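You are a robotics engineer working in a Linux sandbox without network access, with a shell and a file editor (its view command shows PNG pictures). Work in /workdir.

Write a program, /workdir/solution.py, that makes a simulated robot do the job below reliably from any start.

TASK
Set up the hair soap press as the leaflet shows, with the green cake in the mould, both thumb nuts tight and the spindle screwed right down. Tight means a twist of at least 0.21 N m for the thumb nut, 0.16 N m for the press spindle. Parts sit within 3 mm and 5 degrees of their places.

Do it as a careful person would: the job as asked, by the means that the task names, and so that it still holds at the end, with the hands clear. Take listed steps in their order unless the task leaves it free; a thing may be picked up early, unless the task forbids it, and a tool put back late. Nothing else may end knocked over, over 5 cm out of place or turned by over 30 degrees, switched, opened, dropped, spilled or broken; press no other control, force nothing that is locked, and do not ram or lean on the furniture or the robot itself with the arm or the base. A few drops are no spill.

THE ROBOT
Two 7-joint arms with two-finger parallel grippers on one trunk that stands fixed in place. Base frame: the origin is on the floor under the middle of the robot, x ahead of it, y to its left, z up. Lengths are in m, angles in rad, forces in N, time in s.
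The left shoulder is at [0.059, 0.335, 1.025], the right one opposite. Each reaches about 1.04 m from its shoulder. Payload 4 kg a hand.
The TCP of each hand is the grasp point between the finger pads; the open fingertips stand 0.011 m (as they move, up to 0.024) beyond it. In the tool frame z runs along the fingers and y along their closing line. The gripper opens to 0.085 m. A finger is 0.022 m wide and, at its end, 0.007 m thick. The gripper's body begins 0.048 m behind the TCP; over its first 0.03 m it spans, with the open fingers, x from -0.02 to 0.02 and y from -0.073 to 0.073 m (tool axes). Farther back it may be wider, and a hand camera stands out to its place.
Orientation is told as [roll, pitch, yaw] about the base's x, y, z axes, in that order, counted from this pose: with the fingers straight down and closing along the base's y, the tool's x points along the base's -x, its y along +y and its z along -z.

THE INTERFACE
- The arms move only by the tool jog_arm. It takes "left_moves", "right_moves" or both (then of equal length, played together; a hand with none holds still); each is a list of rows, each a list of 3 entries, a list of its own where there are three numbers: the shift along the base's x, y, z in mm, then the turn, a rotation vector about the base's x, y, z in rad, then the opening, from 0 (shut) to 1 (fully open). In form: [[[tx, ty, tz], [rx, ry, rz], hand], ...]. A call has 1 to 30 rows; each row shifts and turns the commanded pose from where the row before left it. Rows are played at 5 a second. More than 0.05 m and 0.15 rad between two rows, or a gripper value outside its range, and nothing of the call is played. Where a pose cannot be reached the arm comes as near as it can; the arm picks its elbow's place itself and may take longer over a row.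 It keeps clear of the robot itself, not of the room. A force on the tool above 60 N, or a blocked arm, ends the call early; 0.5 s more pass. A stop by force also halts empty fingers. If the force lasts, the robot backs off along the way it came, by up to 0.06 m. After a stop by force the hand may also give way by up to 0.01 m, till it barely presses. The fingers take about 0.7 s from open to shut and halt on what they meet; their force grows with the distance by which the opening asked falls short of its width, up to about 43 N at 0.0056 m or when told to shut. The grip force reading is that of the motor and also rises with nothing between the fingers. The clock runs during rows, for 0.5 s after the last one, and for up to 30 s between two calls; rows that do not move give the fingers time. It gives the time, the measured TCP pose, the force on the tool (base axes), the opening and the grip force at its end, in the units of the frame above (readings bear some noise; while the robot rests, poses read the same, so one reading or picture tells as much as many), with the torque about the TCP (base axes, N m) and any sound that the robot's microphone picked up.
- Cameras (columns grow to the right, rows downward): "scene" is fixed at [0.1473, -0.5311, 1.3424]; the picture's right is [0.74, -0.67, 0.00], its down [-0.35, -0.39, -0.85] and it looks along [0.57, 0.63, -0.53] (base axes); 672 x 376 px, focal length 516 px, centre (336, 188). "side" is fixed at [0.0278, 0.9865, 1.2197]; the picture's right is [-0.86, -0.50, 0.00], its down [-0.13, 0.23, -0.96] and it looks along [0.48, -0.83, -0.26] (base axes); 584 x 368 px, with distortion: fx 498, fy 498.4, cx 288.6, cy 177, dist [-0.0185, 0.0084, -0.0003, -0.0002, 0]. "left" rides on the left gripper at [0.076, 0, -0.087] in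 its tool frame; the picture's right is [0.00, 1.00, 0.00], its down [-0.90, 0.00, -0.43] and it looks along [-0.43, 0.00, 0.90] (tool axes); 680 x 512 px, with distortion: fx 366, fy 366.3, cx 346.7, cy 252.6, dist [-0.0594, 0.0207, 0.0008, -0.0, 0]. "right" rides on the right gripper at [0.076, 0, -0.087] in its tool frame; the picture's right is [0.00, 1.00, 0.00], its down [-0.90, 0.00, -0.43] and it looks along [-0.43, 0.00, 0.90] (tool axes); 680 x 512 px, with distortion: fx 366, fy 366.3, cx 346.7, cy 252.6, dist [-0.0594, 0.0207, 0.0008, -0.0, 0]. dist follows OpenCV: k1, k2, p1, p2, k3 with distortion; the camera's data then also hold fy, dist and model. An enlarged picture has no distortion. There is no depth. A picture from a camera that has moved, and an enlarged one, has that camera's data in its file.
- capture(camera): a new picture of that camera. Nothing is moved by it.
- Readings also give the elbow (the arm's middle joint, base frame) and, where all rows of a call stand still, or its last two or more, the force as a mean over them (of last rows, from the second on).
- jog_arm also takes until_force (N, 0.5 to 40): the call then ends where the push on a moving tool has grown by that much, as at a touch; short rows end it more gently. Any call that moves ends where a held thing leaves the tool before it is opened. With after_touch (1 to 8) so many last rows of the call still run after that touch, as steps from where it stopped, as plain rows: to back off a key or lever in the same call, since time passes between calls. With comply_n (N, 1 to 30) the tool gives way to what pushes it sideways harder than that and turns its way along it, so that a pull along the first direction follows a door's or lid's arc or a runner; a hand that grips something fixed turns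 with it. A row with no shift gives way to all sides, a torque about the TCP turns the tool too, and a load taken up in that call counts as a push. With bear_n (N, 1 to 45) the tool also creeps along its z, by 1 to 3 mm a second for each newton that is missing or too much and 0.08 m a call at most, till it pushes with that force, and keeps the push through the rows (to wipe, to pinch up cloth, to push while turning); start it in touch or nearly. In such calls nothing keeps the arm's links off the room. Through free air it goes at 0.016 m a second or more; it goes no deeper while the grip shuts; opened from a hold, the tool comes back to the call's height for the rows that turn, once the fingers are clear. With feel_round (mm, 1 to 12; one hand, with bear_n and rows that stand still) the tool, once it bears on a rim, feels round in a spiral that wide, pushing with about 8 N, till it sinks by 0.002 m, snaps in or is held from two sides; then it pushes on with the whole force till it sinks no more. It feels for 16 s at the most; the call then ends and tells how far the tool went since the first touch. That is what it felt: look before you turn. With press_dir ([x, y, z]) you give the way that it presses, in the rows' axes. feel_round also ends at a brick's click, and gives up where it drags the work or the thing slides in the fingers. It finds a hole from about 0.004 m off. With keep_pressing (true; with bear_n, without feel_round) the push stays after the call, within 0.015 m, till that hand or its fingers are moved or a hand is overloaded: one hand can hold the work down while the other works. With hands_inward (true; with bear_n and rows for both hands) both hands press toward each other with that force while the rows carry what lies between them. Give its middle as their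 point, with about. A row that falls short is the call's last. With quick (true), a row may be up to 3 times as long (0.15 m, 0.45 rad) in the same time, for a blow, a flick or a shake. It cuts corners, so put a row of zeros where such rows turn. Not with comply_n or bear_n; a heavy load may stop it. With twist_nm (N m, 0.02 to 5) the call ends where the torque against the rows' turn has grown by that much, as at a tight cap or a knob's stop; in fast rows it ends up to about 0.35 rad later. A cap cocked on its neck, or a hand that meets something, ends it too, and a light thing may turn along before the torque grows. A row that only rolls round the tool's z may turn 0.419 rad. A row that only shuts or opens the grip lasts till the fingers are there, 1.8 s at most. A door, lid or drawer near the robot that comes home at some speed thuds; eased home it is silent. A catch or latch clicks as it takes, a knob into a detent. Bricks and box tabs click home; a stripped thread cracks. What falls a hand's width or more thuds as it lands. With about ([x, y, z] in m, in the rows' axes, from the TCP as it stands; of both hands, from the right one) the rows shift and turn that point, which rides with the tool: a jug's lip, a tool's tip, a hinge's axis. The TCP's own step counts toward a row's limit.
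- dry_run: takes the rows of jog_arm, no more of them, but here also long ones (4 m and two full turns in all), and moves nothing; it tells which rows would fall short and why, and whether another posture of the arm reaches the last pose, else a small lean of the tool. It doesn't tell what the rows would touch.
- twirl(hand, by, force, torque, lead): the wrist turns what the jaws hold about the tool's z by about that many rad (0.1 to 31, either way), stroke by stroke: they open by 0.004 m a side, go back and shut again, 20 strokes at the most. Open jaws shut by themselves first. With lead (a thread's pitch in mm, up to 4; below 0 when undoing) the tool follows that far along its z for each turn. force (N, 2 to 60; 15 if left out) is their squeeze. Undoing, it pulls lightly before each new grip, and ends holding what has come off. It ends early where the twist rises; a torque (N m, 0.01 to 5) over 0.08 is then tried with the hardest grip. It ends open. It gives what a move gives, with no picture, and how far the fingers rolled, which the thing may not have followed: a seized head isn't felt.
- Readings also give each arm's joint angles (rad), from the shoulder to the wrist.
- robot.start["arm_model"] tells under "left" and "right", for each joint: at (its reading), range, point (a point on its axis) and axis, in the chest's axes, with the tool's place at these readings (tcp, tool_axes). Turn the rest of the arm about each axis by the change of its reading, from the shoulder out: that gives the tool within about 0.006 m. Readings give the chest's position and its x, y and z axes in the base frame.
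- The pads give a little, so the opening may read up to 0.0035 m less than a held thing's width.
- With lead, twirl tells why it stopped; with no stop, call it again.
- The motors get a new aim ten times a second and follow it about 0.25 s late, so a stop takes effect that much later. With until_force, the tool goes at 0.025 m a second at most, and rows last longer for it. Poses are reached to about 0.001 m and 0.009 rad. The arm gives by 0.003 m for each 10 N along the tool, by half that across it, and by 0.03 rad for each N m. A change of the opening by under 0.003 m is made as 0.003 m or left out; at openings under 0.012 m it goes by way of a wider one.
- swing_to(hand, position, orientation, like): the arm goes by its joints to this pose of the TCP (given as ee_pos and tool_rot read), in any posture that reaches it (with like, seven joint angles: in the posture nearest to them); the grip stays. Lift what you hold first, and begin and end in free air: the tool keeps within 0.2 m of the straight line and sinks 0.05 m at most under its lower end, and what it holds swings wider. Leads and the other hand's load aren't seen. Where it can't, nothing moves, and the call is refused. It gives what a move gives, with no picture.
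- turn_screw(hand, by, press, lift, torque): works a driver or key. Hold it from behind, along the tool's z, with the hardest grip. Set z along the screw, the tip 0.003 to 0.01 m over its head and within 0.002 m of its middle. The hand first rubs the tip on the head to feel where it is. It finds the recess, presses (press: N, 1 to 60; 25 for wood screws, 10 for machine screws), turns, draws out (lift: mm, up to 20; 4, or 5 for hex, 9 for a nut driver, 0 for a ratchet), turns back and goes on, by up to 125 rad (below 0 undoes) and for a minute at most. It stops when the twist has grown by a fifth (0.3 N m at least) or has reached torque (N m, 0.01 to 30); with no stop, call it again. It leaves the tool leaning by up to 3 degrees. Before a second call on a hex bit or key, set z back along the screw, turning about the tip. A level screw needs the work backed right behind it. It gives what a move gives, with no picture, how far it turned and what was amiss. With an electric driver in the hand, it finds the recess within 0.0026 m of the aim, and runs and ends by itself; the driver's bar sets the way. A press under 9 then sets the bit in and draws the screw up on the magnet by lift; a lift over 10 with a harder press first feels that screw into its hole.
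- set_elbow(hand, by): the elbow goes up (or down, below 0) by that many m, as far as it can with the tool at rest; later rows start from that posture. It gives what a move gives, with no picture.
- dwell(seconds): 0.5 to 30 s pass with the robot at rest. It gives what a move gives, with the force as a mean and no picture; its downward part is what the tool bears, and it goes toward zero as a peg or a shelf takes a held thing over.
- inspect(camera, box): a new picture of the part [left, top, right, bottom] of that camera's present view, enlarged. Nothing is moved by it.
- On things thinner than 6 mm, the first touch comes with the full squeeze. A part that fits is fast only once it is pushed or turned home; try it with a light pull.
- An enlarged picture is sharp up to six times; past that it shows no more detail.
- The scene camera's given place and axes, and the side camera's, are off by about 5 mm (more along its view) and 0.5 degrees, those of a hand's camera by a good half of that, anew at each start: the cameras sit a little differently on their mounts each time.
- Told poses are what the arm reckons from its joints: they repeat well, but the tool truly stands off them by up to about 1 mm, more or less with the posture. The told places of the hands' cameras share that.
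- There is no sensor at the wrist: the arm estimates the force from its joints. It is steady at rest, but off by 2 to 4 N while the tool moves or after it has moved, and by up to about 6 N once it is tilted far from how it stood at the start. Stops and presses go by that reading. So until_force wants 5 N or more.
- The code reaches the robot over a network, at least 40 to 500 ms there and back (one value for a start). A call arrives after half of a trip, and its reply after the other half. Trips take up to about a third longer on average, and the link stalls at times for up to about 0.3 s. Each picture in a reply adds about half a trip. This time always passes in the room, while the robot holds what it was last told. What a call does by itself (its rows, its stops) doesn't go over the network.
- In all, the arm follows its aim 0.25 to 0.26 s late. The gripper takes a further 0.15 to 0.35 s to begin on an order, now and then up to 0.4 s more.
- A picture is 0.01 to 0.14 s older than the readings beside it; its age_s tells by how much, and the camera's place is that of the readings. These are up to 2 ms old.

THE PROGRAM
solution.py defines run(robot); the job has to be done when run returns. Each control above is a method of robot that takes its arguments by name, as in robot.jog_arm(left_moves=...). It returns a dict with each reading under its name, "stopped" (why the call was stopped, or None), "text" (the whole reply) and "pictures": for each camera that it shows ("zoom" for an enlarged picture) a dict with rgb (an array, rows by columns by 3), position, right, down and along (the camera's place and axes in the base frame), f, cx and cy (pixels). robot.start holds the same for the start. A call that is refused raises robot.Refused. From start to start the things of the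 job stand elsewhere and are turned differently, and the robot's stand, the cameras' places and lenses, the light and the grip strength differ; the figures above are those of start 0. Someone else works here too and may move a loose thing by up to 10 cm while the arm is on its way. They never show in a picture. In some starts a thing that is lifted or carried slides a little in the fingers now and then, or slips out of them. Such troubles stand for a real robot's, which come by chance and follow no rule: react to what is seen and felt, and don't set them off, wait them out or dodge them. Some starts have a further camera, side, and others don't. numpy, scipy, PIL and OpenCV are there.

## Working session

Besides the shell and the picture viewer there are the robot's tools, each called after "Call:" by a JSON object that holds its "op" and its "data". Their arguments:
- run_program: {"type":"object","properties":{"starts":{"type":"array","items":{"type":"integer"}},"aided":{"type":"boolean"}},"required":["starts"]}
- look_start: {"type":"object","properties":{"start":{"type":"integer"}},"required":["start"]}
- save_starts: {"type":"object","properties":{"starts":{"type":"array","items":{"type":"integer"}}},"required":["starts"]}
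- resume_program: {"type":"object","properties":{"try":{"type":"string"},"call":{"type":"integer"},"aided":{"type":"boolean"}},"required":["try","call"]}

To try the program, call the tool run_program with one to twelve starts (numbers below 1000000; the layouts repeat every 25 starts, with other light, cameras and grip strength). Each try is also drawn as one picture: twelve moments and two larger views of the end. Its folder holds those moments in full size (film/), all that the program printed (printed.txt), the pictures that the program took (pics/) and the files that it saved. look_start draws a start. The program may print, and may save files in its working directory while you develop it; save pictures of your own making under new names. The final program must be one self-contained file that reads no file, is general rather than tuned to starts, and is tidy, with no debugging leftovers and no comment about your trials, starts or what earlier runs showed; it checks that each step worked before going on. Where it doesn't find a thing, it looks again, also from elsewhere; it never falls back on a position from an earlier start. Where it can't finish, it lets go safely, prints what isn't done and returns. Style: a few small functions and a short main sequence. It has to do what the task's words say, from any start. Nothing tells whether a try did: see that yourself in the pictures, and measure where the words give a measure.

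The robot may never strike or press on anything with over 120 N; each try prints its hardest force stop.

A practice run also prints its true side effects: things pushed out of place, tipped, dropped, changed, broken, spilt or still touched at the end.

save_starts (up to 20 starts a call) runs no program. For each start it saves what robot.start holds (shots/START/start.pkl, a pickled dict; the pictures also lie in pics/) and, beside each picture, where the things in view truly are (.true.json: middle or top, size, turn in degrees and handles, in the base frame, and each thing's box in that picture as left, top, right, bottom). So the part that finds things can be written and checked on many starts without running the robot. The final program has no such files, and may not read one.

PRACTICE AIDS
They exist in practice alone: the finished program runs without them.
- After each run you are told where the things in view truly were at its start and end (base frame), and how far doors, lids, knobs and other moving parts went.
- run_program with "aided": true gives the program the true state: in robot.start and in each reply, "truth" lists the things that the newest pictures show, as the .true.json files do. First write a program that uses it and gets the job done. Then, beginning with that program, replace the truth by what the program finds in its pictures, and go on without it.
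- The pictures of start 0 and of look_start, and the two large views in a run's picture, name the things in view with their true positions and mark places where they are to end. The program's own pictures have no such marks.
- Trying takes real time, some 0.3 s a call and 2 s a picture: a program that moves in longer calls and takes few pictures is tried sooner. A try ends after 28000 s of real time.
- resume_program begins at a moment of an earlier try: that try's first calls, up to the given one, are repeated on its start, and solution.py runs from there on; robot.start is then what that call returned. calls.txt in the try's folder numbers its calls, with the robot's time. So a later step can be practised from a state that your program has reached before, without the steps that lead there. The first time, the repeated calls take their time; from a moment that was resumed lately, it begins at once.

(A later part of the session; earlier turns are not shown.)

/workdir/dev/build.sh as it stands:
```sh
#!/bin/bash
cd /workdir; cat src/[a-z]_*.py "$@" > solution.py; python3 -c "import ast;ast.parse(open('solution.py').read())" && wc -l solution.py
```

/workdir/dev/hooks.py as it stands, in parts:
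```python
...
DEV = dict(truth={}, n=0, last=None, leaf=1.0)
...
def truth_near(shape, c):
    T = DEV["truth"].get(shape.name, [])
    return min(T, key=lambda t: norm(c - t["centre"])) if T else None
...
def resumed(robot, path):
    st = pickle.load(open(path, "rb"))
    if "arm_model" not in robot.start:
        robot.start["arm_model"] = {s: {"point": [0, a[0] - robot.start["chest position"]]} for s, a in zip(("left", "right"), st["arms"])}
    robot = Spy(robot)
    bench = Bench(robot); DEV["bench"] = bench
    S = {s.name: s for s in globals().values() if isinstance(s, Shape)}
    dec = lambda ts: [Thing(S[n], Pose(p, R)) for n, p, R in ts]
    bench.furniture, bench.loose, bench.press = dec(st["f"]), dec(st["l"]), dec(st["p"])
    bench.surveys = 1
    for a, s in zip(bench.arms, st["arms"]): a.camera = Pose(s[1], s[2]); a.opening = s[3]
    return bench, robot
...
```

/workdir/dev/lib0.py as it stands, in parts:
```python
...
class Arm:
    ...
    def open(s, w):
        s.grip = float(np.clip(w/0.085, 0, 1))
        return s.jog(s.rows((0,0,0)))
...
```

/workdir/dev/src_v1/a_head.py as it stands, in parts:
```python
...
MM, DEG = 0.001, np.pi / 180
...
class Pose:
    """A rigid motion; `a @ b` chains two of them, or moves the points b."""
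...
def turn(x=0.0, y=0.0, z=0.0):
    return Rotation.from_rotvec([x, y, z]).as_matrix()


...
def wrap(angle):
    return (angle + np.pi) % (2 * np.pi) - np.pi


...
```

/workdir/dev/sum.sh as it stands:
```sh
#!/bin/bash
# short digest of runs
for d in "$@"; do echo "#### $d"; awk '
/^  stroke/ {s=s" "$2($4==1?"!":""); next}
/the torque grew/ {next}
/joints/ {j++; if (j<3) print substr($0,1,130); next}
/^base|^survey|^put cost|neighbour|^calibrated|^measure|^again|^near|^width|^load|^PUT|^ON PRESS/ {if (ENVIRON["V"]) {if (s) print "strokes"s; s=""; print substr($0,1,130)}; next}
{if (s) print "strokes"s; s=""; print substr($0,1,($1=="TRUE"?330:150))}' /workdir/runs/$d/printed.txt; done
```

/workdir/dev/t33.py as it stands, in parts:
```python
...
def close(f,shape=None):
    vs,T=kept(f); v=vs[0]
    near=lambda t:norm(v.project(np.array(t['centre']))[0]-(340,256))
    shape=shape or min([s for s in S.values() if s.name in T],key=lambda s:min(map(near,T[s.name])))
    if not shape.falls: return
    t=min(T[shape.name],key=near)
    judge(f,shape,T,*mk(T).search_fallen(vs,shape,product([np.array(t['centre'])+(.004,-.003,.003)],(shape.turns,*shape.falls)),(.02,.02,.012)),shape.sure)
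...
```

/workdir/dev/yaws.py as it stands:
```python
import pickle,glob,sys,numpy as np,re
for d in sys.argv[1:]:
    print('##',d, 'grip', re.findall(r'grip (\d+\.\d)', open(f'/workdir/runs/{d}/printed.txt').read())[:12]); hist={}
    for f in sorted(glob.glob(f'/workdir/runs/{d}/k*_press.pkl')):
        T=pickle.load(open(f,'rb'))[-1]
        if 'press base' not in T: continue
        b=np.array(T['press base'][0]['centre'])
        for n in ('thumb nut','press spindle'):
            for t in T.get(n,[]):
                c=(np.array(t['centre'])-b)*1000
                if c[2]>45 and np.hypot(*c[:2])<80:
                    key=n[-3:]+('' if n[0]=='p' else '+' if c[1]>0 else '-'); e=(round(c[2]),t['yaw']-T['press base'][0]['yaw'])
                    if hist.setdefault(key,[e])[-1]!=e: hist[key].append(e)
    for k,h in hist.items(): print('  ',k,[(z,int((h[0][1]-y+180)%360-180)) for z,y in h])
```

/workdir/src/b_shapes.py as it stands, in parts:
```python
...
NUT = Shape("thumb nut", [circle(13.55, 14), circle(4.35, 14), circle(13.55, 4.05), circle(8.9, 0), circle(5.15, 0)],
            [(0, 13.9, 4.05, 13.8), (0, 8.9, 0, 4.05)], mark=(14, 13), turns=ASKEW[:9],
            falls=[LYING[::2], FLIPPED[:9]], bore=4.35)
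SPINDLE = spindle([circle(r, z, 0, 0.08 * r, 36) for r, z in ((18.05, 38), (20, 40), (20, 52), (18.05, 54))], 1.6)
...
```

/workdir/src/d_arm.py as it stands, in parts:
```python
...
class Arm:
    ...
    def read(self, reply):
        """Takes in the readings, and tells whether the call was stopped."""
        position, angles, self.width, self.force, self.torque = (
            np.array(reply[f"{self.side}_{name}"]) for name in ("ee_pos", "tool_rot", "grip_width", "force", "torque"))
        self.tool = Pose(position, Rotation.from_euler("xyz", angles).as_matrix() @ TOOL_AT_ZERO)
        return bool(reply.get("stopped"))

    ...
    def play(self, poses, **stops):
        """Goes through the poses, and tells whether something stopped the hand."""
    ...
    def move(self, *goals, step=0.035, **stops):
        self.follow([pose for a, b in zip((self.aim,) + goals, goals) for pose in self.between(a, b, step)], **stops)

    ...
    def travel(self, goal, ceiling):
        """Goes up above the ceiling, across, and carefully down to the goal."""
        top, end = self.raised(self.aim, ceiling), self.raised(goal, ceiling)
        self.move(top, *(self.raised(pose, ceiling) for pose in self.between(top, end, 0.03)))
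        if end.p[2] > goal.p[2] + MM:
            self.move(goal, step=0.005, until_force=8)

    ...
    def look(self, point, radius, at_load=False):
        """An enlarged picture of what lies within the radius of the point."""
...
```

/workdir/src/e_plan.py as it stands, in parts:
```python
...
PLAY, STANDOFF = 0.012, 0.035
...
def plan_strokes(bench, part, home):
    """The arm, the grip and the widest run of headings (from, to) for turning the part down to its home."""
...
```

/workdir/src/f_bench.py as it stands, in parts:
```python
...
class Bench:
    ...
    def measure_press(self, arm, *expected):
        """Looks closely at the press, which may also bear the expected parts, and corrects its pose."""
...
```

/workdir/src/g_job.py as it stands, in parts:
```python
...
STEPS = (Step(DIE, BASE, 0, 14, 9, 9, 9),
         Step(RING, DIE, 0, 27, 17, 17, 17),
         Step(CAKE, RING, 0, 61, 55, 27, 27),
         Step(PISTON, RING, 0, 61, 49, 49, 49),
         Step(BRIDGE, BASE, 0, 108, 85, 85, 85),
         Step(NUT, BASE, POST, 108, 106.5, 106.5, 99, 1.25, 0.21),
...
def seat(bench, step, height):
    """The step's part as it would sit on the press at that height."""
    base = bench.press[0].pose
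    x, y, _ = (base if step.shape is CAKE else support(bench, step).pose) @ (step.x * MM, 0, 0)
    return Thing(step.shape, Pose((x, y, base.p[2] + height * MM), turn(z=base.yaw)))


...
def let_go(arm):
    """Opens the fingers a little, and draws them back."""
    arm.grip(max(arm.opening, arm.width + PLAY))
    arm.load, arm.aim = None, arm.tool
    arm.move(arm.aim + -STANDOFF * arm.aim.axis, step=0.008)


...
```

```bash
cd /workdir; for d in $(ls runs | grep -E "^0(3[2-9]|4[04])_"); do echo "$d $(grep -o 'grip [0-9]*\.[0-9]$' runs/$d/printed.txt | head -1) $(python3 dev/yaws.py $d | grep dle) $(dev/sum.sh $d | grep '^strokes' | tail -1 | awk '{s=0; for(i=2;i<=NF-7;i++) s+=$i; printf "sum %d:", s; for(i=NF-9;i<=NF;i++) if (i>1) printf " %s",$i}')"; done 2>&1 | cut -c1-170; sed -n 1,60p runs/033_start0/printed.txt | cut -c1-150; ls dev/x*.py; grep -l "033" dev/*.py
```

```text
032_start3 grip 25.9    dle [(64, 0), (54, -1)] sum 1800: 120 120 120 120 120 107! 9! 4! 1! 1!
032_start4 grip 42.9    dle [(64, 0), (54, -5)] sum 1635: 140 140 140 140 140 140 95! 12! 1! 2!
032_start5 grip 20.7    dle [(64, 0), (54, -1)] sum 1820: 140 140 140 140 140 63! 5! 4! 2! 2!
033_start0   
034_start3 grip 25.3    dle [(64, 0), (54, -4)] sum 2040: 120 120 120 115! 2! 8! 1! 1! 0! 0!
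035_start4 grip 43.3    dle [(64, 0)] 
036_start5 grip 21.2    dle [(64, 0)] 
037_start2 grip 28.9    dle [(64, 0), (62, 142), (59, 123), (56, 76)] sum 363: 63! 100! 100 40! 77! 47! 50 22! 27! 47!
037_start6 grip 21.7  
037_start7 grip 24.6    dle [(64, 0), (54, -3)] sum 2112: 120 120 120 47! 8! 8! 1! 1! 2! 2!
037_start9 grip 36.1    dle [(64, 0), (54, -4)] sum 2160: 120 120 120 1! 5! 6! 0! 1! -0! 1!
038_start6 grip 22.2    dle [(64, 0), (54, -5)] sum 2151: 120 120 111! 13! 13! 12! 1! 1! 4! 5!
039_start10 grip 37.1    dle [(64, 0), (54, -6)] sum 2158: 120 120 118! 1! 3! 6! 0! 1! 1! 1!
039_start11 grip 25.1    dle [(64, 0), (54, -4)] sum 2155: 120 120 33! 8! 8! 6! 6! 7! 6! 2!
039_start12 grip 35.9    dle [(64, 0), (54, -3)] sum 2157: 120 120 117! 1! 5! 7! 1! 6! 1! 0!
039_start2 grip 29.7    dle [(64, 0), (54, -5)] sum 2155: 100 67! 30! 3! 13! 14! 0! 1! -0! -0!
040_start29 grip 31.5    dle [(64, 0), (54, -2)] sum 2158: 140 140 58! 3! 5! 6! 1! 0! 2! 1!
040_start31 grip 23.1    dle [(64, 0), (54, -3)] sum 2160: 120 120 22! 12! 13! 11! 1! 1! 1! 1!
040_start4 grip 42.8  sum 0: right lean 24 [ 81.37 -18.63]
040_start6 grip 21.5    dle [(64, 0), (54, -8)] sum 2154: 120 120 114! 11! 13! 12! 2! 1! 5! 1!
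044_start28 grip 36.1    dle [(64, 0), (54, -4)] sum 2159: 120 120 87! 12! 12! 3! 8! 1! 0! 1!
044_start4 grip 42.6    dle [(64, 0), (54, -3)] sum 2158: 110! 140 119! 5! 6! 5! 0! 1! -0! 1!
044_start54 grip 35.7    dle [(64, 0), (54, -5)] sum 2159: 140 140 59! 1! 3! 7! 0! 0! 1! 0!
044_start56 grip 23.6    dle [(64, 0), (54, -1)] sum 2158: 120 120 118! 3! 5! 4! 0! 1! 1! 1!
start [711.92  64.75 853.17] 47.55371620373795 0.17116078485290223 0.0395
nut -57 twist 0.11 42.7
35: nut -22 twist 0.05
   [stop 5] stopped in row 3 (left hand): the torque grew by the amount asked; the commanded pose is now the measured one
tq 0.06 stop 1 turned 0.8 twist 0.09 open 0.10 closed 0.11 nut -22
   [stop 9] stopped in row 3 (left hand): the torque grew by the amount asked; the commanded pose is now the measured one
tq 0.06 stop 1 turned 1.1 twist 0.05 open 0.07 closed 0.07 nut -21
   [stop 13] stopped in row 3 (left hand): the torque grew by the amount asked; the commanded pose is now the measured one
tq 0.06 stop 1 turned 1.4 twist 0.18 open 0.21 closed 0.20 nut -19
tq 0.10 stop 0 turned 30.0 twist 0.27 open 0.12 closed 0.18 nut 11
   [stop 21] stopped in row 2 (left hand): the torque grew by the amount asked; the commanded pose is now the measured one
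tq 0.10 stop 1 turned 0.4 twist 0.05 open 0.08 closed 0.04 nut 11
   [stop 25] stopped in row 2 (left hand): the torque grew by the amount asked; the commanded pose is now the measured one
tq 0.15 stop 1 turned 0.1 twist -0.05 open 0.04 closed 0.03 nut 12
   [stop 29] stopped in row 3 (left hand): the torque grew by the amount asked; the commanded pose is now the measured one
tq 0.15 stop 1 turned 0.2 twist -0.18 open -0.02 closed -0.09 nut 12
   [stop 33] stopped in row 3 (left hand): the torque grew by the amount asked; the commanded pose is now the measured one
tq 0.21 stop 1 turned 1.3 twist 0.03 open 0.01 closed 0.03 nut 14
   [stop 37] stopped in row 3 (left hand): the torque grew by the amount asked; the commanded pose is now the measured one
tq 0.21 stop 1 turned 0.5 twist -0.10 open -0.04 closed -0.05 nut 14
   [stop 41] stopped in row 5 (left hand): the torque grew by the amount asked; the commanded pose is now the measured one
tq 0.25 stop 1 turned 3.3 twist 0.01 open 0.06 closed -0.02 nut 17
   [stop 45] stopped in row 3 (left hand): the torque grew by the amount asked; the commanded pose is now the measured one
tq 0.30 stop 1 turned 0.4 twist 0.12 open 0.29 closed 0.30 nut 17
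tq 0.35 stop 0 turned 30.0 twist 0.40 open -0.03 closed -0.07 nut 22
   [stop 53] stopped in row 3 (left hand): the torque grew by the amount asked; the commanded pose is now the measured one
tq 0.40 stop 1 turned 1.3 twist 0.17 open 0.11 closed 0.05 nut 22
   [stop 57] stopped in row 4 (left hand): the torque grew by the amount asked; the commanded pose is now the measured one
tq 0.45 stop 1 turned 1.9 twist 0.07 open 0.18 closed 0.12 nut 22
tq 0.50 stop 0 turned 30.0 twist 0.22 open 0.10 closed 0.11 nut 24
undo
   [stop 70] stopped in row 2 (left hand): the torque grew by the amount asked; the commanded pose is now the measured one
tq 0.10 stop 1 turned -1.1 twist 0.15 open -0.02 closed 0.00 nut 24
   [stop 74] stopped in row 3 (left hand): the torque grew by the amount asked; the commanded pose is now the measured one
tq 0.15 stop 1 turned -0.9 twist 0.22 open 0.08 closed -0.03 nut 24
   [stop 78] stopped in row 3 (left hand): the torque grew by the amount asked; the commanded pose is now the measured one
tq 0.21 stop 1 turned -1.0 twist 0.21 open 0.08 closed 0.24 nut 24
   [stop 82] stopped in row 3 (left hand): the torque grew by the amount asked; the commanded pose is now the measured one
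tq 0.25 stop 1 turned -1.2 twist 0.11 open -0.03 closed 0.03 nut 24
   [stop 86] stopped in row 3 (left hand): the torque grew by the amount asked; the commanded pose is now the measured one
tq 0.30 stop 1 turned -0.8 twist -0.08 open 0.00 closed -0.15 nut 24
   [stop 90] stopped in row 8 (left hand): the torque grew by the amount asked; the commanded pose is now the measured one
tq 0.35 stop 1 turned -6.4 twist -0.05 open -0.05 closed -0.16 nut 23
tq 0.40 stop 0 turned -15.0 twist -0.21 open 0.09 closed 0.05 nut 22
   [stop 98] stopped in row 4 (left hand): the torque grew by the amount asked; the commanded pose is now the measured one
tq 0.45 stop 1 turned -2.5 twist -0.02 open 0.02 closed -0.03 nut 21
dev/x1.py
dev/x2.py
dev/x3.py
dev/x4.py
dev/x5.py
dev/x6.py
dev/x7.py
dev/x8.py
dev/x9.py
```

```bash
cd /workdir; grep -n "checkpoint" runs/044_start4/printed.txt; cat dev/x7.py | head -50
```

```text
15:=== checkpoint 1 calls 20 time 36.9 real 108 cpu 46
30:=== checkpoint 2 calls 50 time 129.1 real 157 cpu 53
42:=== checkpoint 3 calls 72 time 175.1 real 186 cpu 57
54:=== checkpoint 4 calls 94 time 221.6 real 214 cpu 63
66:=== checkpoint 5 calls 116 time 266.3 real 239 cpu 67
79:=== checkpoint 6 calls 138 time 312.0 real 266 cpu 72
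93:=== checkpoint 7t calls 168 time 382.0 real 313 cpu 85
129:=== checkpoint 7 calls 272 time 642.8 real 480 cpu 88
145:=== checkpoint 8t calls 302 time 709.7 real 521 cpu 101
181:=== checkpoint 8 calls 406 time 976.2 real 677 cpu 105
194:=== checkpoint 9t calls 434 time 1047.2 real 723 cpu 119
237:=== checkpoint 9 calls 546 time 1356.4 real 890 cpu 124
def run(robot):
    """consistency of the stud's place from several near poses, then a probe"""
    bench, robot = resumed(robot, "/workdir/runs/022_start8/state6.pkl")
    arm = bench.arms[1]; d = pickle.load(open("/workdir/runs/022_start8/nut.pkl", "rb"))
    put = Pose(*d["put"]); arm.load = Thing(NUT, Pose(*d["load"])); arm.aim = Pose(*d["aim"]); tip = d["tip"]
    STUD = Shape("stud x", [circle(3, 0)])
    def near(off):
        arm.move(put + np.array(off) * MM)
        x, y, z = (arm.tool @ arm.camera).inv @ tip
        c = np.array([345, 253]) + 360 * np.array([x, y]) / z
        pic = robot.inspect(camera="right", box=[int(k) for k in (c[0] - 60, c[1] - 45, c[0] + 60, c[1] + 45)])["pictures"]["zoom"]
        v = View(pic, arm.tool @ arm.camera)
        told = Pose(pic["position"], Rotation.from_matrix(np.column_stack([pic[k] for k in ("right", "down", "along")])).as_matrix())
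        sc = agreement([v], STUD, Pose(tip), grid(np.arange(-3, 3.1, .3), np.arange(-3, 3.1, .3), [0]) * MM, 0.2 * MM)
        g = Pose(tip + grid(np.arange(-3, 3.1, .3), np.arange(-3, 3.1, .3), [0])[sc.argmax()] * MM)
        q = refine([v], STUD, g, 0.6 * MM, SLIDING); s = agreement([v], STUD, q)[0]
        v.camera = told @ CAMERA.inv @ arm.camera; q2 = v.camera @ (arm.tool @ arm.camera).inv @ q.p
        print(off, "score %.2f" % s, "stud", (q.p - tip) / MM, "by told", (q2 - tip) / MM, "tool err", (arm.tool.p - put.p) / MM - off, rotation_between(put.R, arm.tool.R) / DEG)
    for off in [(-34, 0, 8), (-34, 0, 25), (-60, 0, 25), (-34, 0, 25), (-15, 0, 25), (-34, 0, 25), (-34, 30, 25), (-34, 0, 25), (-34, -30, 25), (-34, 0, 25), (-34, 0, 60), (-34, 0, 25), (-20, 0, 8), (-12, 0, 8), (-5, 0, 25), (0, 0, 40)]:
        near(off)
    for off in [(0, 0), (0, 0)]:
        o = np.r_[off, 0] * MM
        arm.move(put + o + UP * 0.007)
        h = arm.tool.p - put.p; f0 = arm.force
        t = arm.lower(put.p[2] - 0.004, 6)
        a = arm.tool.p - put.p; f = arm.force - f0
        up = arm.lower(put.p[2] + 0.007, 15)
        print(off, "hover", h / MM, "touch", t, a / MM, "f", f, "lift stopped", up, (arm.tool.p - put.p) / MM, "w", arm.width)
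        near((-34, 0, 8)); near((-34, 0, 25))
```

```bash
cd /workdir/dev; cat > x10.py <<'EOF'

def run(robot):
    bench, robot = resumed(robot, "/workdir/runs/044_start4/state8.pkl")
    step = STEPS[6]; part = bench.press[-1]
    arm, grip, headings = plan_strokes(bench, part, seat(bench, step, step.ends).pose)
    bench.measure_press(arm)
    home = seat(bench, step, step.ends).pose
    start = Pose((*home.p[:2], part.pose.p[2]), turn(z=headings[0])) @ grip.pose
    arm.opening = grip.width + PLAY
    arm.travel(start + -STANDOFF * start.axis, bench.ceiling)
    arm.move(start, step=0.004, until_force=7)
    def yaw():
        arm.look(part.middle, 0.12); return truth_near(NUT, part.middle)["yaw"], DEV["truth"]["press base"][0]["yaw"]
    print("begin", yaw())
    def go(total, rows, **k):
        h0 = headings[0] - 0.5
        tool = lambda h: Pose(home.p, turn(z=h)) @ grip.pose
        arm.move(tool(h0)); arm.close(grip, part); t0 = arm.torque[2]
        s = arm.play([tool(h) for h in h0 - np.linspace(0, total * DEG, rows + 1)[1:]], **k)
        a = wrap(h0 - (arm.tool @ grip.pose.inv).yaw) / DEG; t1 = arm.torque[2]
        arm.grip(grip.width + PLAY)
        print("GO", total, rows, k, "stop", s, "turned %.1f torque %.2f" % (a, t1 - t0), "nut", yaw())
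    for tw in (0.21, 0.21, 0.3, 0.3, 0.41, 0.41): go(30, 30, twist_nm=tw)
    for _ in range(3): go(50, 7, twist_nm=0.41)
    for _ in range(6): go(50, 7)
    for _ in range(10): go(100, 14)
    for tw in (0.21, 0.21, 0.3, 0.3, 0.41, 0.41): go(-30, 30, twist_nm=tw)
    for _ in range(6): go(-8, 4)
    let_go(arm)
EOF
cd ..; dev/build.sh dev/hooks.py dev/x10.py
```

```text
1359 solution.py
```

Call:
{"op": "resume_program", "data": {"try": "044_start4", "call": 406, "aided": true}}

```text
start 4: the program ran to its end; ended at 1297 s after 194 calls; force stops 0; side effects: none; picture: runs/045_start4/film.png
truly, at the start (base frame, m): press base middle [0.718, 0.137, 0.808], turned -89.0 degrees; flower die middle [0.543, 0.358, 0.763], turned 19.0 degrees; mould ring middle [0.72, 0.292, 0.776], turned -89.0 degrees; soap cake middle [0.654, 0.39, 0.764], turned -166.0 degrees; press piston middle [0.743, 0.399, 0.767], turned -88.0 degrees; press bridge middle [0.594, 0.134, 0.761], turned -89.0 degrees; thumb nut middle [0.606, -0.006, 0.761], turned -52.0 degrees; thumb nut middle [0.667, -0.053, 0.761], turned -148.0 degrees; press spindle middle [0.737, -0.111, 0.775], turned -22.0 degrees; shampoo bar middle [0.638, -0.19, 0.755], turned -94.0 degrees; parts stand middle [0.742, -0.043, 0.766], turned -89.0 degrees; green mailer left inner wall middle [0.658, -0.301, 0.746], turned to 0.0 degrees (shut 90.0, open 0.0); hair oil carton middle [0.758, -0.185, 0.756], turned -94.0 degrees; green mailer left front ear middle [0.571, -0.38, 0.746], turned to -0.0 degrees (shut 90.0, open 0.0); green mailer left wall top middle [0.658, -0.335, 0.746], turned to 0.0 degrees (shut 90.0, open 0.0)
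truly, at the end (base frame, m): press base middle [0.719, 0.136, 0.808], turned -89.0 degrees; flower die middle [0.719, 0.135, 0.772], turned -22.0 degrees; mould ring middle [0.719, 0.134, 0.793], turned -129.0 degrees; soap cake middle [0.718, 0.135, 0.792], turned 168.0 degrees; press piston middle [0.718, 0.134, 0.819], turned -109.0 degrees; press bridge middle [0.72, 0.135, 0.846], turned -89.0 degrees; thumb nut middle [0.718, 0.206, 0.86], turned -46.0 degrees; thumb nut middle [0.72, 0.066, 0.86], turned -168.0 degrees; press spindle middle [0.738, -0.109, 0.775], turned 67.0 degrees; parts stand middle [0.742, -0.043, 0.766], turned -89.0 degrees; work board middle [0.784, 0.138, 0.749], turned -89.0 degrees; leaflet middle [0.947, 0.141, 0.887], turned -89.0 degrees; green mailer front wall middle [0.57, -0.5, 0.746], turned to 0.0 degrees (shut 90.0, open 0.0); hair oil carton middle [0.758, -0.185, 0.756], turned -94.0 degrees; shampoo bar middle [0.638, -0.19, 0.755], turned -94.0 degrees; green mailer left front ear middle [0.571, -0.38, 0.746], turned to -0.0 degrees (shut 90.0, open 0.0)
truly, parts that move: green mailer left inner wall turns from 90 (shut) to 0 (open) degrees: 0 at the start, 0 to 0 on the way, 0 at the end; green mailer left front ear turns from 90 (shut) to 0 (open) degrees: -0 at the start, -0 to -0 on the way, -0 at the end; green mailer left wall top turns from 90 (shut) to 0 (open) degrees: 0 at the start, 0 to 0 on the way, 0 at the end; green mailer left outer wall turns from 90 (shut) to 0 (open) degrees: -0 at the start, -0 to -0 on the way, -0 at the end; green mailer front wall turns from 90 (shut) to 0 (open) degrees: 0 at the start, 0 to 0 on the way, 0 at the end; green mailer right front ear turns from 90 (shut) to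 0 (open) degrees: -0 at the start, -0 to -0 on the way, -0 at the end; green mailer right outer wall turns from 90 (shut) to 0 (open) degrees: -0 at the start, -0 to -0 on the way, -0 at the end; green mailer right wall top turns from 90 (shut) to 0 (open) degrees: 0 at the start, 0 to 0 on the way, 0 at the end
rned 49.2 torque 0.68 nut (-164.0, -89.0)
GO 50 7 {} stop False turned 49.2 torque 0.35 nut (-165.0, -89.0)
GO 50 7 {} stop False turned 49.2 torque 0.76 nut (-165.0, -89.0)
GO 100 14 {} stop False turned 99.5 torque 0.27 nut (-166.0, -89.0)
GO 100 14 {} stop False turned 99.7 torque 0.36 nut (-167.0, -89.0)
GO 100 14 {} stop False turned 99.5 torque 0.29 nut (-167.0, -89.0)
GO 100 14 {} stop False turned 99.5 torque 0.34 nut (-168.0, -89.0)
GO 100 14 {} stop False turned 99.4 torque 0.59 nut (-169.0, -89.0)
GO 100 14 {} stop False turned 99.6 torque 0.37 nut (-169.0, -89.0)
GO 100 14 {} stop False turned 99.2 torque 0.53 nut (-170.0, -89.0)
GO 100 14 {} stop False turned 99.2 torque 0.45 nut (-170.0, -89.0)
GO 100 14 {} stop False turned 99.3 torque 0.36 nut (-171.0, -89.0)
GO 100 14 {} stop False turned 99.2 torque 0.60 nut (-171.0, -89.0)
   [stop 135] stopped in row 6 (left hand): the torque grew by the amount asked; the commanded pose is now the measured one
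GO -30 30 {'twist_nm': 0.21} stop True turned -4.3 torque -0.29 nut (-171.0, -89.0)
   [stop 140] stopped in row 3 (left hand): the torque grew by the amount asked; the commanded pose is now the measured one
GO -30 30 {'twist_nm': 0.21} stop True turned -0.7 torque -0.04 nut (-171.0, -89.0)
   [stop 145] stopped in row 5 (left hand): the torque grew by the amount asked; the commanded pose is now the measured one
GO -30 30 {'twist_nm': 0.3} stop True turned -2.9 torque -0.03 nut (-171.0, -89.0)
   [stop 150] stopped in row 5 (left hand): the torque grew by the amount asked; the commanded pose is now the measured one
GO -30 30 {'twist_nm': 0.3} stop True turned -3.7 torque 0.21 nut (-171.0, -89.0)
   [stop 155] stopped in row 6 (left hand): the torque grew by the amount asked; the commanded pose is now the measured one
GO -30 30 {'twist_nm': 0.41} stop True turned -4.5 torque 0.11 nut (-170.0, -89.0)
   [stop 160] stopped in row 7 (left hand): the torque grew by the amount asked; the commanded pose is now the measured one
GO -30 30 {'twist_nm': 0.41} stop True turned -5.3 torque -0.46 nut (-170.0, -89.0)
GO -8 4 {} stop False turned -7.1 torque -0.23 nut (-169.0, -89.0)
GO -8 4 {} stop False turned -6.9 torque -0.42 nut (-169.0, -89.0)
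GO -8 4 {} stop False turned -7.0 torque -0.36 nut (-169.0, -89.0)
GO -8 4 {} stop False turned -7.3 torque -0.48 nut (-168.0, -89.0)
GO -8 4 {} stop False turned -7.1 torque -0.68 nut (-168.0, -89.0)
GO -8 4 {} stop False turned -7.4 torque -0.43 nut (-168.0, -89.0)
```

```bash
cd /workdir; grep "^GO\|begin\|crack\|sound" runs/045_start4/printed.txt | cut -c1-120
```

```text
begin (-150.0, -89.0)
GO 30 30 {'twist_nm': 0.21} stop True turned 0.6 torque 0.01 nut (-151.0, -89.0)
GO 30 30 {'twist_nm': 0.21} stop True turned 0.2 torque -0.04 nut (-151.0, -89.0)
GO 30 30 {'twist_nm': 0.3} stop True turned 1.3 torque -0.10 nut (-151.0, -89.0)
GO 30 30 {'twist_nm': 0.3} stop True turned 2.7 torque 0.08 nut (-152.0, -89.0)
GO 30 30 {'twist_nm': 0.41} stop True turned 5.9 torque -0.04 nut (-154.0, -89.0)
GO 30 30 {'twist_nm': 0.41} stop True turned 6.4 torque -0.01 nut (-155.0, -89.0)
GO 50 7 {'twist_nm': 0.41} stop True turned 16.0 torque -0.23 nut (-161.0, -89.0)
GO 50 7 {'twist_nm': 0.41} stop True turned 17.3 torque -0.37 nut (-162.0, -89.0)
GO 50 7 {'twist_nm': 0.41} stop True turned 15.8 torque -0.06 nut (-162.0, -89.0)
GO 50 7 {} stop False turned 48.9 torque 0.32 nut (-163.0, -89.0)
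GO 50 7 {} stop False turned 49.1 torque -0.14 nut (-163.0, -89.0)
GO 50 7 {} stop False turned 49.3 torque 0.31 nut (-164.0, -89.0)
GO 50 7 {} stop False turned 49.2 torque 0.68 nut (-164.0, -89.0)
GO 50 7 {} stop False turned 49.2 torque 0.35 nut (-165.0, -89.0)
GO 50 7 {} stop False turned 49.2 torque 0.76 nut (-165.0, -89.0)
GO 100 14 {} stop False turned 99.5 torque 0.27 nut (-166.0, -89.0)
GO 100 14 {} stop False turned 99.7 torque 0.36 nut (-167.0, -89.0)
GO 100 14 {} stop False turned 99.5 torque 0.29 nut (-167.0, -89.0)
GO 100 14 {} stop False turned 99.5 torque 0.34 nut (-168.0, -89.0)
GO 100 14 {} stop False turned 99.4 torque 0.59 nut (-169.0, -89.0)
GO 100 14 {} stop False turned 99.6 torque 0.37 nut (-169.0, -89.0)
GO 100 14 {} stop False turned 99.2 torque 0.53 nut (-170.0, -89.0)
GO 100 14 {} stop False turned 99.2 torque 0.45 nut (-170.0, -89.0)
GO 100 14 {} stop False turned 99.3 torque 0.36 nut (-171.0, -89.0)
GO 100 14 {} stop False turned 99.2 torque 0.60 nut (-171.0, -89.0)
GO -30 30 {'twist_nm': 0.21} stop True turned -4.3 torque -0.29 nut (-171.0, -89.0)
GO -30 30 {'twist_nm': 0.21} stop True turned -0.7 torque -0.04 nut (-171.0, -89.0)
GO -30 30 {'twist_nm': 0.3} stop True turned -2.9 torque -0.03 nut (-171.0, -89.0)
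GO -30 30 {'twist_nm': 0.3} stop True turned -3.7 torque 0.21 nut (-171.0, -89.0)
GO -30 30 {'twist_nm': 0.41} stop True turned -4.5 torque 0.11 nut (-170.0, -89.0)
GO -30 30 {'twist_nm': 0.41} stop True turned -5.3 torque -0.46 nut (-170.0, -89.0)
GO -8 4 {} stop False turned -7.1 torque -0.23 nut (-169.0, -89.0)
GO -8 4 {} stop False turned -6.9 torque -0.42 nut (-169.0, -89.0)
GO -8 4 {} stop False turned -7.0 torque -0.36 nut (-169.0, -89.0)
GO -8 4 {} stop False turned -7.3 torque -0.48 nut (-168.0, -89.0)
GO -8 4 {} stop False turned -7.1 torque -0.68 nut (-168.0, -89.0)
GO -8 4 {} stop False turned -7.4 torque -0.43 nut (-168.0, -89.0)
```

```bash
cd /workdir/dev; cat > x11.py <<'EOF'

def run(robot):
    bench, robot = resumed(robot, "/workdir/runs/044_start54/state9.pkl")
    step = STEPS[7]; part = bench.press[-1]
    arm, grip, headings = plan_strokes(bench, part, seat(bench, step, step.ends).pose)
    bench.measure_press(arm)
    home = seat(bench, step, step.ends).pose
    start = Pose((*home.p[:2], part.pose.p[2]), turn(z=headings[0])) @ grip.pose
    arm.opening = grip.width + PLAY
    arm.travel(start + -STANDOFF * start.axis, bench.ceiling)
    arm.move(start, step=0.004, until_force=7)
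    def yaw():
        arm.look(part.middle, 0.12); return truth_near(SPINDLE, part.middle)["yaw"], DEV["truth"]["press base"][0]["yaw"]
    print("begin", yaw())
    def go(total, rows, **k):
        h0 = headings[0] - 0.9
        tool = lambda h: Pose(home.p, turn(z=h)) @ grip.pose
        arm.move(tool(h0)); arm.close(grip, part); t0 = arm.torque[2]
        s = arm.play([tool(h) for h in h0 - np.linspace(0, total * DEG, rows + 1)[1:]], **k)
        a = wrap(h0 - (arm.tool @ grip.pose.inv).yaw) / DEG; t1 = arm.torque[2]
        arm.grip(grip.width + PLAY)
        print("GO", total, rows, k, "stop", s, "turned %.1f torque %.2f" % (a, t1 - t0), "spindle", yaw())
    for tw in (0.16, 0.16, 0.25, 0.25, 0.36, 0.36, 0.5, 0.5): go(30, 30, twist_nm=tw)
    for _ in range(2): go(50, 7, twist_nm=0.36)
    for _ in range(2): go(50, 7, twist_nm=0.55)
    for _ in range(3): go(50, 7)
    for _ in range(14): go(-8, 8)
    print("again")
    for _ in range(14): go(6, 6)
    let_go(arm)
EOF
cd ..; dev/build.sh dev/hooks.py dev/x11.py
```

```text
1360 solution.py
```

Call:
{"op": "resume_program", "data": {"try": "044_start54", "call": 582, "aided": true}}

```text
start 54: the program crashed; ended at 1443 s after 0 calls; force stops 0; side effects: none; picture: runs/046_start54/film.png
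truly, at the start (base frame, m): press base middle [0.718, 0.137, 0.808], turned -89.0 degrees; flower die middle [0.543, 0.358, 0.763], turned 19.0 degrees; mould ring middle [0.72, 0.292, 0.776], turned -89.0 degrees; soap cake middle [0.654, 0.391, 0.764], turned -166.0 degrees; press piston middle [0.743, 0.399, 0.767], turned -88.0 degrees; press bridge middle [0.593, 0.134, 0.761], turned -89.0 degrees; thumb nut middle [0.606, -0.005, 0.761], turned -52.0 degrees; thumb nut middle [0.667, -0.053, 0.761], turned -148.0 degrees; press spindle middle [0.737, -0.11, 0.775], turned -22.0 degrees; shampoo bar middle [0.638, -0.19, 0.755], turned -94.0 degrees; parts stand middle [0.742, -0.043, 0.766], turned -89.0 degrees; green mailer left inner wall middle [0.658, -0.301, 0.746], turned to 0.0 degrees (shut 90.0, open 0.0); hair oil carton middle [0.758, -0.185, 0.756], turned -94.0 degrees; green mailer left wall top middle [0.658, -0.335, 0.746], turned to 0.0 degrees (shut 90.0, open 0.0); green mailer left front ear middle [0.571, -0.38, 0.746], turned to -0.0 degrees (shut 90.0, open 0.0); green mailer left outer wall middle [0.658, -0.37, 0.746], turned to -0.0 degrees (shut 90.0, open 0.0)
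truly, at the end (base frame, m): press base middle [0.719, 0.137, 0.808], turned -89.0 degrees; flower die middle [0.718, 0.136, 0.772], turned -21.0 degrees; mould ring middle [0.718, 0.136, 0.793], turned -124.0 degrees; soap cake middle [0.719, 0.138, 0.792], turned 173.0 degrees; press piston middle [0.718, 0.136, 0.819], turned -109.0 degrees; press bridge middle [0.719, 0.137, 0.846], turned -89.0 degrees; thumb nut middle [0.718, 0.207, 0.86], turned -47.0 degrees; thumb nut middle [0.72, 0.067, 0.86], turned -162.0 degrees; press spindle middle [0.719, 0.137, 0.862], turned -104.0 degrees; green mailer front wall middle [0.57, -0.5, 0.746], turned to 0.0 degrees (shut 90.0, open 0.0); green mailer right front ear middle [0.572, -0.62, 0.746], turned to -0.0 degrees (shut 90.0, open 0.0); green mailer left front ear middle [0.571, -0.38, 0.746], turned to -0.0 degrees (shut 90.0, open 0.0); green mailer middle [0.658, -0.5, 0.746], turned -90.0 degrees; green mailer right outer wall middle [0.658, -0.63, 0.746], turned to -0.0 degrees (shut 90.0, open 0.0); green mailer left outer wall middle [0.658, -0.37, 0.746], turned to -0.0 degrees (shut 90.0, open 0.0); green mailer right wall top middle [0.658, -0.665, 0.746], turned to 0.0 degrees (shut 90.0, open 0.0)
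truly, parts that move: green mailer left inner wall turns from 90 (shut) to 0 (open) degrees: 0 at the start, 0 to 0 on the way, 0 at the end; green mailer left wall top turns from 90 (shut) to 0 (open) degrees: 0 at the start, 0 to 0 on the way, 0 at the end; green mailer left front ear turns from 90 (shut) to 0 (open) degrees: -0 at the start, -0 to -0 on the way, -0 at the end; green mailer left outer wall turns from 90 (shut) to 0 (open) degrees: -0 at the start, -0 to -0 on the way, -0 at the end; green mailer front wall turns from 90 (shut) to 0 (open) degrees: 0 at the start, 0 to 0 on the way, 0 at the end; green mailer right front ear turns from 90 (shut) to 0 (open) degrees: -0 at the start, -0 to -0 on the way, -0 at the end; green mailer right outer wall turns from 90 (shut) to 0 (open) degrees: -0 at the start, -0 to -0 on the way, -0 at the end; green mailer left back ear turns from 90 (shut) to 0 (open) degrees: 0 at the start, 0 to 0 on the way, 0 at the end
Traceback (most recent call last):
  File "solution.py", line 1335, in run
    arm, grip, headings = plan_strokes(bench, part, seat(bench, step, step.ends).pose)
                          ~~~~~~~~~~~~^^^^^^^^^^^^^^^^^^^^^^^^^^^^^^^^^^^^^^^^^^^^^^^^
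  File "solution.py", line 759, in plan_strokes
    for arm, grip in product(bench.arms, GRIPS[part.shape][:5]):
                                         ~~~~~^^^^^^^^^^^^
KeyError: <<run_path>.Shape object at 0x7f5593bd4550>
```

```bash
cd /workdir; grep "^GO\|begin\|crack\|sound\|again" runs/046_start54/printed.txt | cut -c1-120
```

```text
(no output)
```

```bash
cd /workdir; sed -i 's/if isinstance(s, Shape)}/if isinstance(s, Shape) and s is not PLAIN_SPINDLE}/' dev/hooks.py; dev/build.sh dev/hooks.py dev/x11.py
```

```text
1360 solution.py
```

Call:
{"op": "resume_program", "data": {"try": "044_start54", "call": 582, "aided": true}}

```text
start 54: the program ran to its end; ended at 1765 s after 224 calls; force stops 0; side effects: none; picture: runs/047_start54/film.png
truly, at the start (base frame, m): press base middle [0.718, 0.137, 0.808], turned -89.0 degrees; flower die middle [0.543, 0.358, 0.763], turned 19.0 degrees; mould ring middle [0.72, 0.292, 0.776], turned -89.0 degrees; soap cake middle [0.654, 0.391, 0.764], turned -166.0 degrees; press piston middle [0.743, 0.399, 0.767], turned -88.0 degrees; press bridge middle [0.593, 0.134, 0.761], turned -89.0 degrees; thumb nut middle [0.606, -0.005, 0.761], turned -52.0 degrees; thumb nut middle [0.667, -0.053, 0.761], turned -148.0 degrees; press spindle middle [0.737, -0.11, 0.775], turned -22.0 degrees; shampoo bar middle [0.638, -0.19, 0.755], turned -94.0 degrees; parts stand middle [0.742, -0.043, 0.766], turned -89.0 degrees; green mailer left inner wall middle [0.658, -0.301, 0.746], turned to 0.0 degrees (shut 90.0, open 0.0); hair oil carton middle [0.758, -0.185, 0.756], turned -94.0 degrees; green mailer left wall top middle [0.658, -0.335, 0.746], turned to 0.0 degrees (shut 90.0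, open 0.0); green mailer left front ear middle [0.571, -0.38, 0.746], turned to -0.0 degrees (shut 90.0, open 0.0); green mailer left outer wall middle [0.658, -0.37, 0.746], turned to -0.0 degrees (shut 90.0, open 0.0)
truly, at the end (base frame, m): press base middle [0.719, 0.137, 0.808], turned -89.0 degrees; flower die middle [0.718, 0.136, 0.772], turned -21.0 degrees; mould ring middle [0.718, 0.136, 0.793], turned -124.0 degrees; press piston middle [0.718, 0.136, 0.819], turned -109.0 degrees; press bridge middle [0.719, 0.137, 0.846], turned -89.0 degrees; thumb nut middle [0.718, 0.207, 0.86], turned -47.0 degrees; thumb nut middle [0.72, 0.067, 0.86], turned -162.0 degrees; press spindle middle [0.719, 0.137, 0.862], turned -82.0 degrees; work board middle [0.784, 0.138, 0.749], turned -89.0 degrees; leaflet middle [0.947, 0.142, 0.887], turned -89.0 degrees; parts stand middle [0.742, -0.043, 0.766], turned -89.0 degrees; green mailer front wall middle [0.57, -0.5, 0.746], turned to 0.0 degrees (shut 90.0, open 0.0); green mailer right front ear middle [0.572, -0.62, 0.746], turned to -0.0 degrees (shut 90.0, open 0.0); green mailer left front ear middle [0.571, -0.38, 0.746], turned to -0.0 degrees (shut 90.0, open 0.0); green mailer middle [0.658, -0.5, 0.746], turned -90.0 degrees; green mailer right outer wall middle [0.658, -0.63, 0.746], turned to -0.0 degrees (shut 90.0, open 0.0)
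truly, parts that move: green mailer left inner wall turns from 90 (shut) to 0 (open) degrees: 0 at the start, 0 to 0 on the way, 0 at the end; green mailer left wall top turns from 90 (shut) to 0 (open) degrees: 0 at the start, 0 to 0 on the way, 0 at the end; green mailer left front ear turns from 90 (shut) to 0 (open) degrees: -0 at the start, -0 to -0 on the way, -0 at the end; green mailer left outer wall turns from 90 (shut) to 0 (open) degrees: -0 at the start, -0 to -0 on the way, -0 at the end; green mailer front wall turns from 90 (shut) to 0 (open) degrees: 0 at the start, 0 to 0 on the way, 0 at the end; green mailer right front ear turns from 90 (shut) to 0 (open) degrees: -0 at the start, -0 to -0 on the way, -0 at the end; green mailer right outer wall turns from 90 (shut) to 0 (open) degrees: -0 at the start, -0 to -0 on the way, -0 at the end; green mailer right wall top turns from 90 (shut) to 0 (open) degrees: 0 at the start, 0 to 0 on the way, 0 at the end
rque grew by the amount asked; the commanded pose is now the measured one
GO 50 7 {'twist_nm': 0.55} stop True turned 6.6 torque -0.11 spindle (-104.0, -89.0)
   [stop 65] stopped in row 3 (left hand): the torque grew by the amount asked; the commanded pose is now the measured one
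GO 50 7 {'twist_nm': 0.55} stop True turned 6.0 torque -0.19 spindle (-108.0, -89.0)
GO 50 7 {} stop False turned 48.4 torque 0.83 spindle (-108.0, -89.0)
GO 50 7 {} stop False turned 48.3 torque 0.70 spindle (-108.0, -89.0)
GO 50 7 {} stop False turned 48.7 torque 0.71 spindle (-108.0, -89.0)
GO -8 8 {} stop False turned -7.5 torque -0.22 spindle (-101.0, -89.0)
GO -8 8 {} stop False turned -7.5 torque -0.14 spindle (-94.0, -89.0)
GO -8 8 {} stop False turned -7.8 torque -0.07 spindle (-86.0, -89.0)
GO -8 8 {} stop False turned -7.9 torque -0.01 spindle (-78.0, -89.0)
GO -8 8 {} stop False turned -7.8 torque -0.03 spindle (-70.0, -89.0)
GO -8 8 {} stop False turned -7.7 torque 0.08 spindle (-63.0, -89.0)
GO -8 8 {} stop False turned -7.7 torque -0.09 spindle (-55.0, -89.0)
GO -8 8 {} stop False turned -7.9 torque -0.22 spindle (-47.0, -89.0)
GO -8 8 {} stop False turned -7.8 torque 0.05 spindle (-39.0, -89.0)
GO -8 8 {} stop False turned -7.9 torque -0.01 spindle (-32.0, -89.0)
GO -8 8 {} stop False turned -7.8 torque -0.07 spindle (-24.0, -89.0)
GO -8 8 {} stop False turned -7.8 torque 0.12 spindle (-16.0, -89.0)
GO -8 8 {} stop False turned -7.8 torque -0.06 spindle (-8.0, -89.0)
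GO -8 8 {} stop False turned -7.8 torque 0.09 spindle (0.0, -89.0)
again
GO 6 6 {} stop False turned 6.0 torque -0.05 spindle (-6.0, -89.0)
GO 6 6 {} stop False turned 5.8 torque 0.00 spindle (-12.0, -89.0)
GO 6 6 {} stop False turned 5.8 torque 0.21 spindle (-18.0, -89.0)
GO 6 6 {} stop False turned 6.0 torque -0.08 spindle (-24.0, -89.0)
GO 6 6 {} stop False turned 5.9 torque -0.01 spindle (-29.0, -89.0)
GO 6 6 {} stop False turned 5.7 torque -0.09 spindle (-35.0, -89.0)
GO 6 6 {} stop False turned 6.0 torque 0.24 spindle (-41.0, -89.0)
GO 6 6 {} stop False turned 5.8 torque 0.04 spindle (-47.0, -89.0)
GO 6 6 {} stop False turned 5.9 torque 0.01 spindle (-53.0, -89.0)
GO 6 6 {} stop False turned 5.7 torque -0.05 spindle (-58.0, -89.0)
GO 6 6 {} stop False turned 5.9 torque -0.08 spindle (-65.0, -89.0)
GO 6 6 {} stop False turned 5.8 torque 0.16 spindle (-70.0, -89.0)
GO 6 6 {} stop False turned 6.0 torque 0.15 spindle (-76.0, -89.0)
GO 6 6 {} stop False turned 5.8 torque 0.03 spindle (-82.0, -89.0)
```

```bash
cd /workdir; grep "^GO\|begin\|crack\|sound\|again" runs/047_start54/printed.txt | cut -c1-120
```

```text
begin (-104.0, -89.0)
GO 30 30 {'twist_nm': 0.16} stop True turned 0.5 torque -0.29 spindle (-105.0, -89.0)
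GO 30 30 {'twist_nm': 0.16} stop True turned 0.1 torque -0.21 spindle (-106.0, -89.0)
GO 30 30 {'twist_nm': 0.25} stop True turned 0.3 torque -0.41 spindle (-106.0, -89.0)
GO 30 30 {'twist_nm': 0.25} stop True turned 0.4 torque -0.14 spindle (-106.0, -89.0)
GO 30 30 {'twist_nm': 0.36} stop True turned 3.6 torque -0.24 spindle (-108.0, -89.0)
GO 30 30 {'twist_nm': 0.36} stop True turned 0.4 torque -0.10 spindle (-108.0, -89.0)
GO 30 30 {'twist_nm': 0.5} stop True turned 4.3 torque 0.07 spindle (-108.0, -89.0)
GO 30 30 {'twist_nm': 0.5} stop True turned 4.2 torque -0.21 spindle (-108.0, -89.0)
GO 50 7 {'twist_nm': 0.36} stop True turned 0.9 torque -0.34 spindle (-103.0, -89.0)
GO 50 7 {'twist_nm': 0.36} stop True turned 5.8 torque -0.32 spindle (-104.0, -89.0)
GO 50 7 {'twist_nm': 0.55} stop True turned 6.6 torque -0.11 spindle (-104.0, -89.0)
GO 50 7 {'twist_nm': 0.55} stop True turned 6.0 torque -0.19 spindle (-108.0, -89.0)
GO 50 7 {} stop False turned 48.4 torque 0.83 spindle (-108.0, -89.0)
GO 50 7 {} stop False turned 48.3 torque 0.70 spindle (-108.0, -89.0)
GO 50 7 {} stop False turned 48.7 torque 0.71 spindle (-108.0, -89.0)
GO -8 8 {} stop False turned -7.5 torque -0.22 spindle (-101.0, -89.0)
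GO -8 8 {} stop False turned -7.5 torque -0.14 spindle (-94.0, -89.0)
GO -8 8 {} stop False turned -7.8 torque -0.07 spindle (-86.0, -89.0)
GO -8 8 {} stop False turned -7.9 torque -0.01 spindle (-78.0, -89.0)
GO -8 8 {} stop False turned -7.8 torque -0.03 spindle (-70.0, -89.0)
GO -8 8 {} stop False turned -7.7 torque 0.08 spindle (-63.0, -89.0)
GO -8 8 {} stop False turned -7.7 torque -0.09 spindle (-55.0, -89.0)
GO -8 8 {} stop False turned -7.9 torque -0.22 spindle (-47.0, -89.0)
GO -8 8 {} stop False turned -7.8 torque 0.05 spindle (-39.0, -89.0)
GO -8 8 {} stop False turned -7.9 torque -0.01 spindle (-32.0, -89.0)
GO -8 8 {} stop False turned -7.8 torque -0.07 spindle (-24.0, -89.0)
GO -8 8 {} stop False turned -7.8 torque 0.12 spindle (-16.0, -89.0)
GO -8 8 {} stop False turned -7.8 torque -0.06 spindle (-8.0, -89.0)
GO -8 8 {} stop False turned -7.8 torque 0.09 spindle (0.0, -89.0)
again
GO 6 6 {} stop False turned 6.0 torque -0.05 spindle (-6.0, -89.0)
GO 6 6 {} stop False turned 5.8 torque 0.00 spindle (-12.0, -89.0)
GO 6 6 {} stop False turned 5.8 torque 0.21 spindle (-18.0, -89.0)
GO 6 6 {} stop False turned 6.0 torque -0.08 spindle (-24.0, -89.0)
GO 6 6 {} stop False turned 5.9 torque -0.01 spindle (-29.0, -89.0)
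GO 6 6 {} stop False turned 5.7 torque -0.09 spindle (-35.0, -89.0)
GO 6 6 {} stop False turned 6.0 torque 0.24 spindle (-41.0, -89.0)
GO 6 6 {} stop False turned 5.8 torque 0.04 spindle (-47.0, -89.0)
GO 6 6 {} stop False turned 5.9 torque 0.01 spindle (-53.0, -89.0)
GO 6 6 {} stop False turned 5.7 torque -0.05 spindle (-58.0, -89.0)
GO 6 6 {} stop False turned 5.9 torque -0.08 spindle (-65.0, -89.0)
GO 6 6 {} stop False turned 5.8 torque 0.16 spindle (-70.0, -89.0)
GO 6 6 {} stop False turned 6.0 torque 0.15 spindle (-76.0, -89.0)
GO 6 6 {} stop False turned 5.8 torque 0.03 spindle (-82.0, -89.0)
```

```bash
cd /workdir/dev; python3 - <<'EOF'
s=open('x11.py').read()
i=s.index('    for tw in (0.16'); j=s.index('    let_go(arm)')
s=s[:i]+'''    def tw(by, force, **k):
        arm.move(Pose(home.p, turn(z=headings[0] - 0.9)) @ grip.pose)
        r = robot.twirl(hand=arm.side, by=by, force=force, **k); arm.read(r); arm.aim = arm.tool; arm.opening = grip.width + PLAY; arm.grip(arm.opening)
        print("GO twirl", by, force, k, "spindle", yaw(), "|", " ".join(l for l in r["text"].split("\\n") if "roll" in l or "twist" in l)[:260])
    go(50, 7); go(-50, 7)
    for f in (2, 2, 3, 3, 4, 4, 6, 6, 8, 8, 10, 12, 15): tw(0.5, f)
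    go(50, 7)
    for f in (2, 3, 4, 6, 8, 10, 12, 15): tw(-0.15, f)
    tw(1.5, 15, torque=0.3, lead=1.75)
'''+s[j:]
open('x12.py','w').write(s)
EOF
cd ..; dev/build.sh dev/hooks.py dev/x12.py
```

```text
1362 solution.py
```

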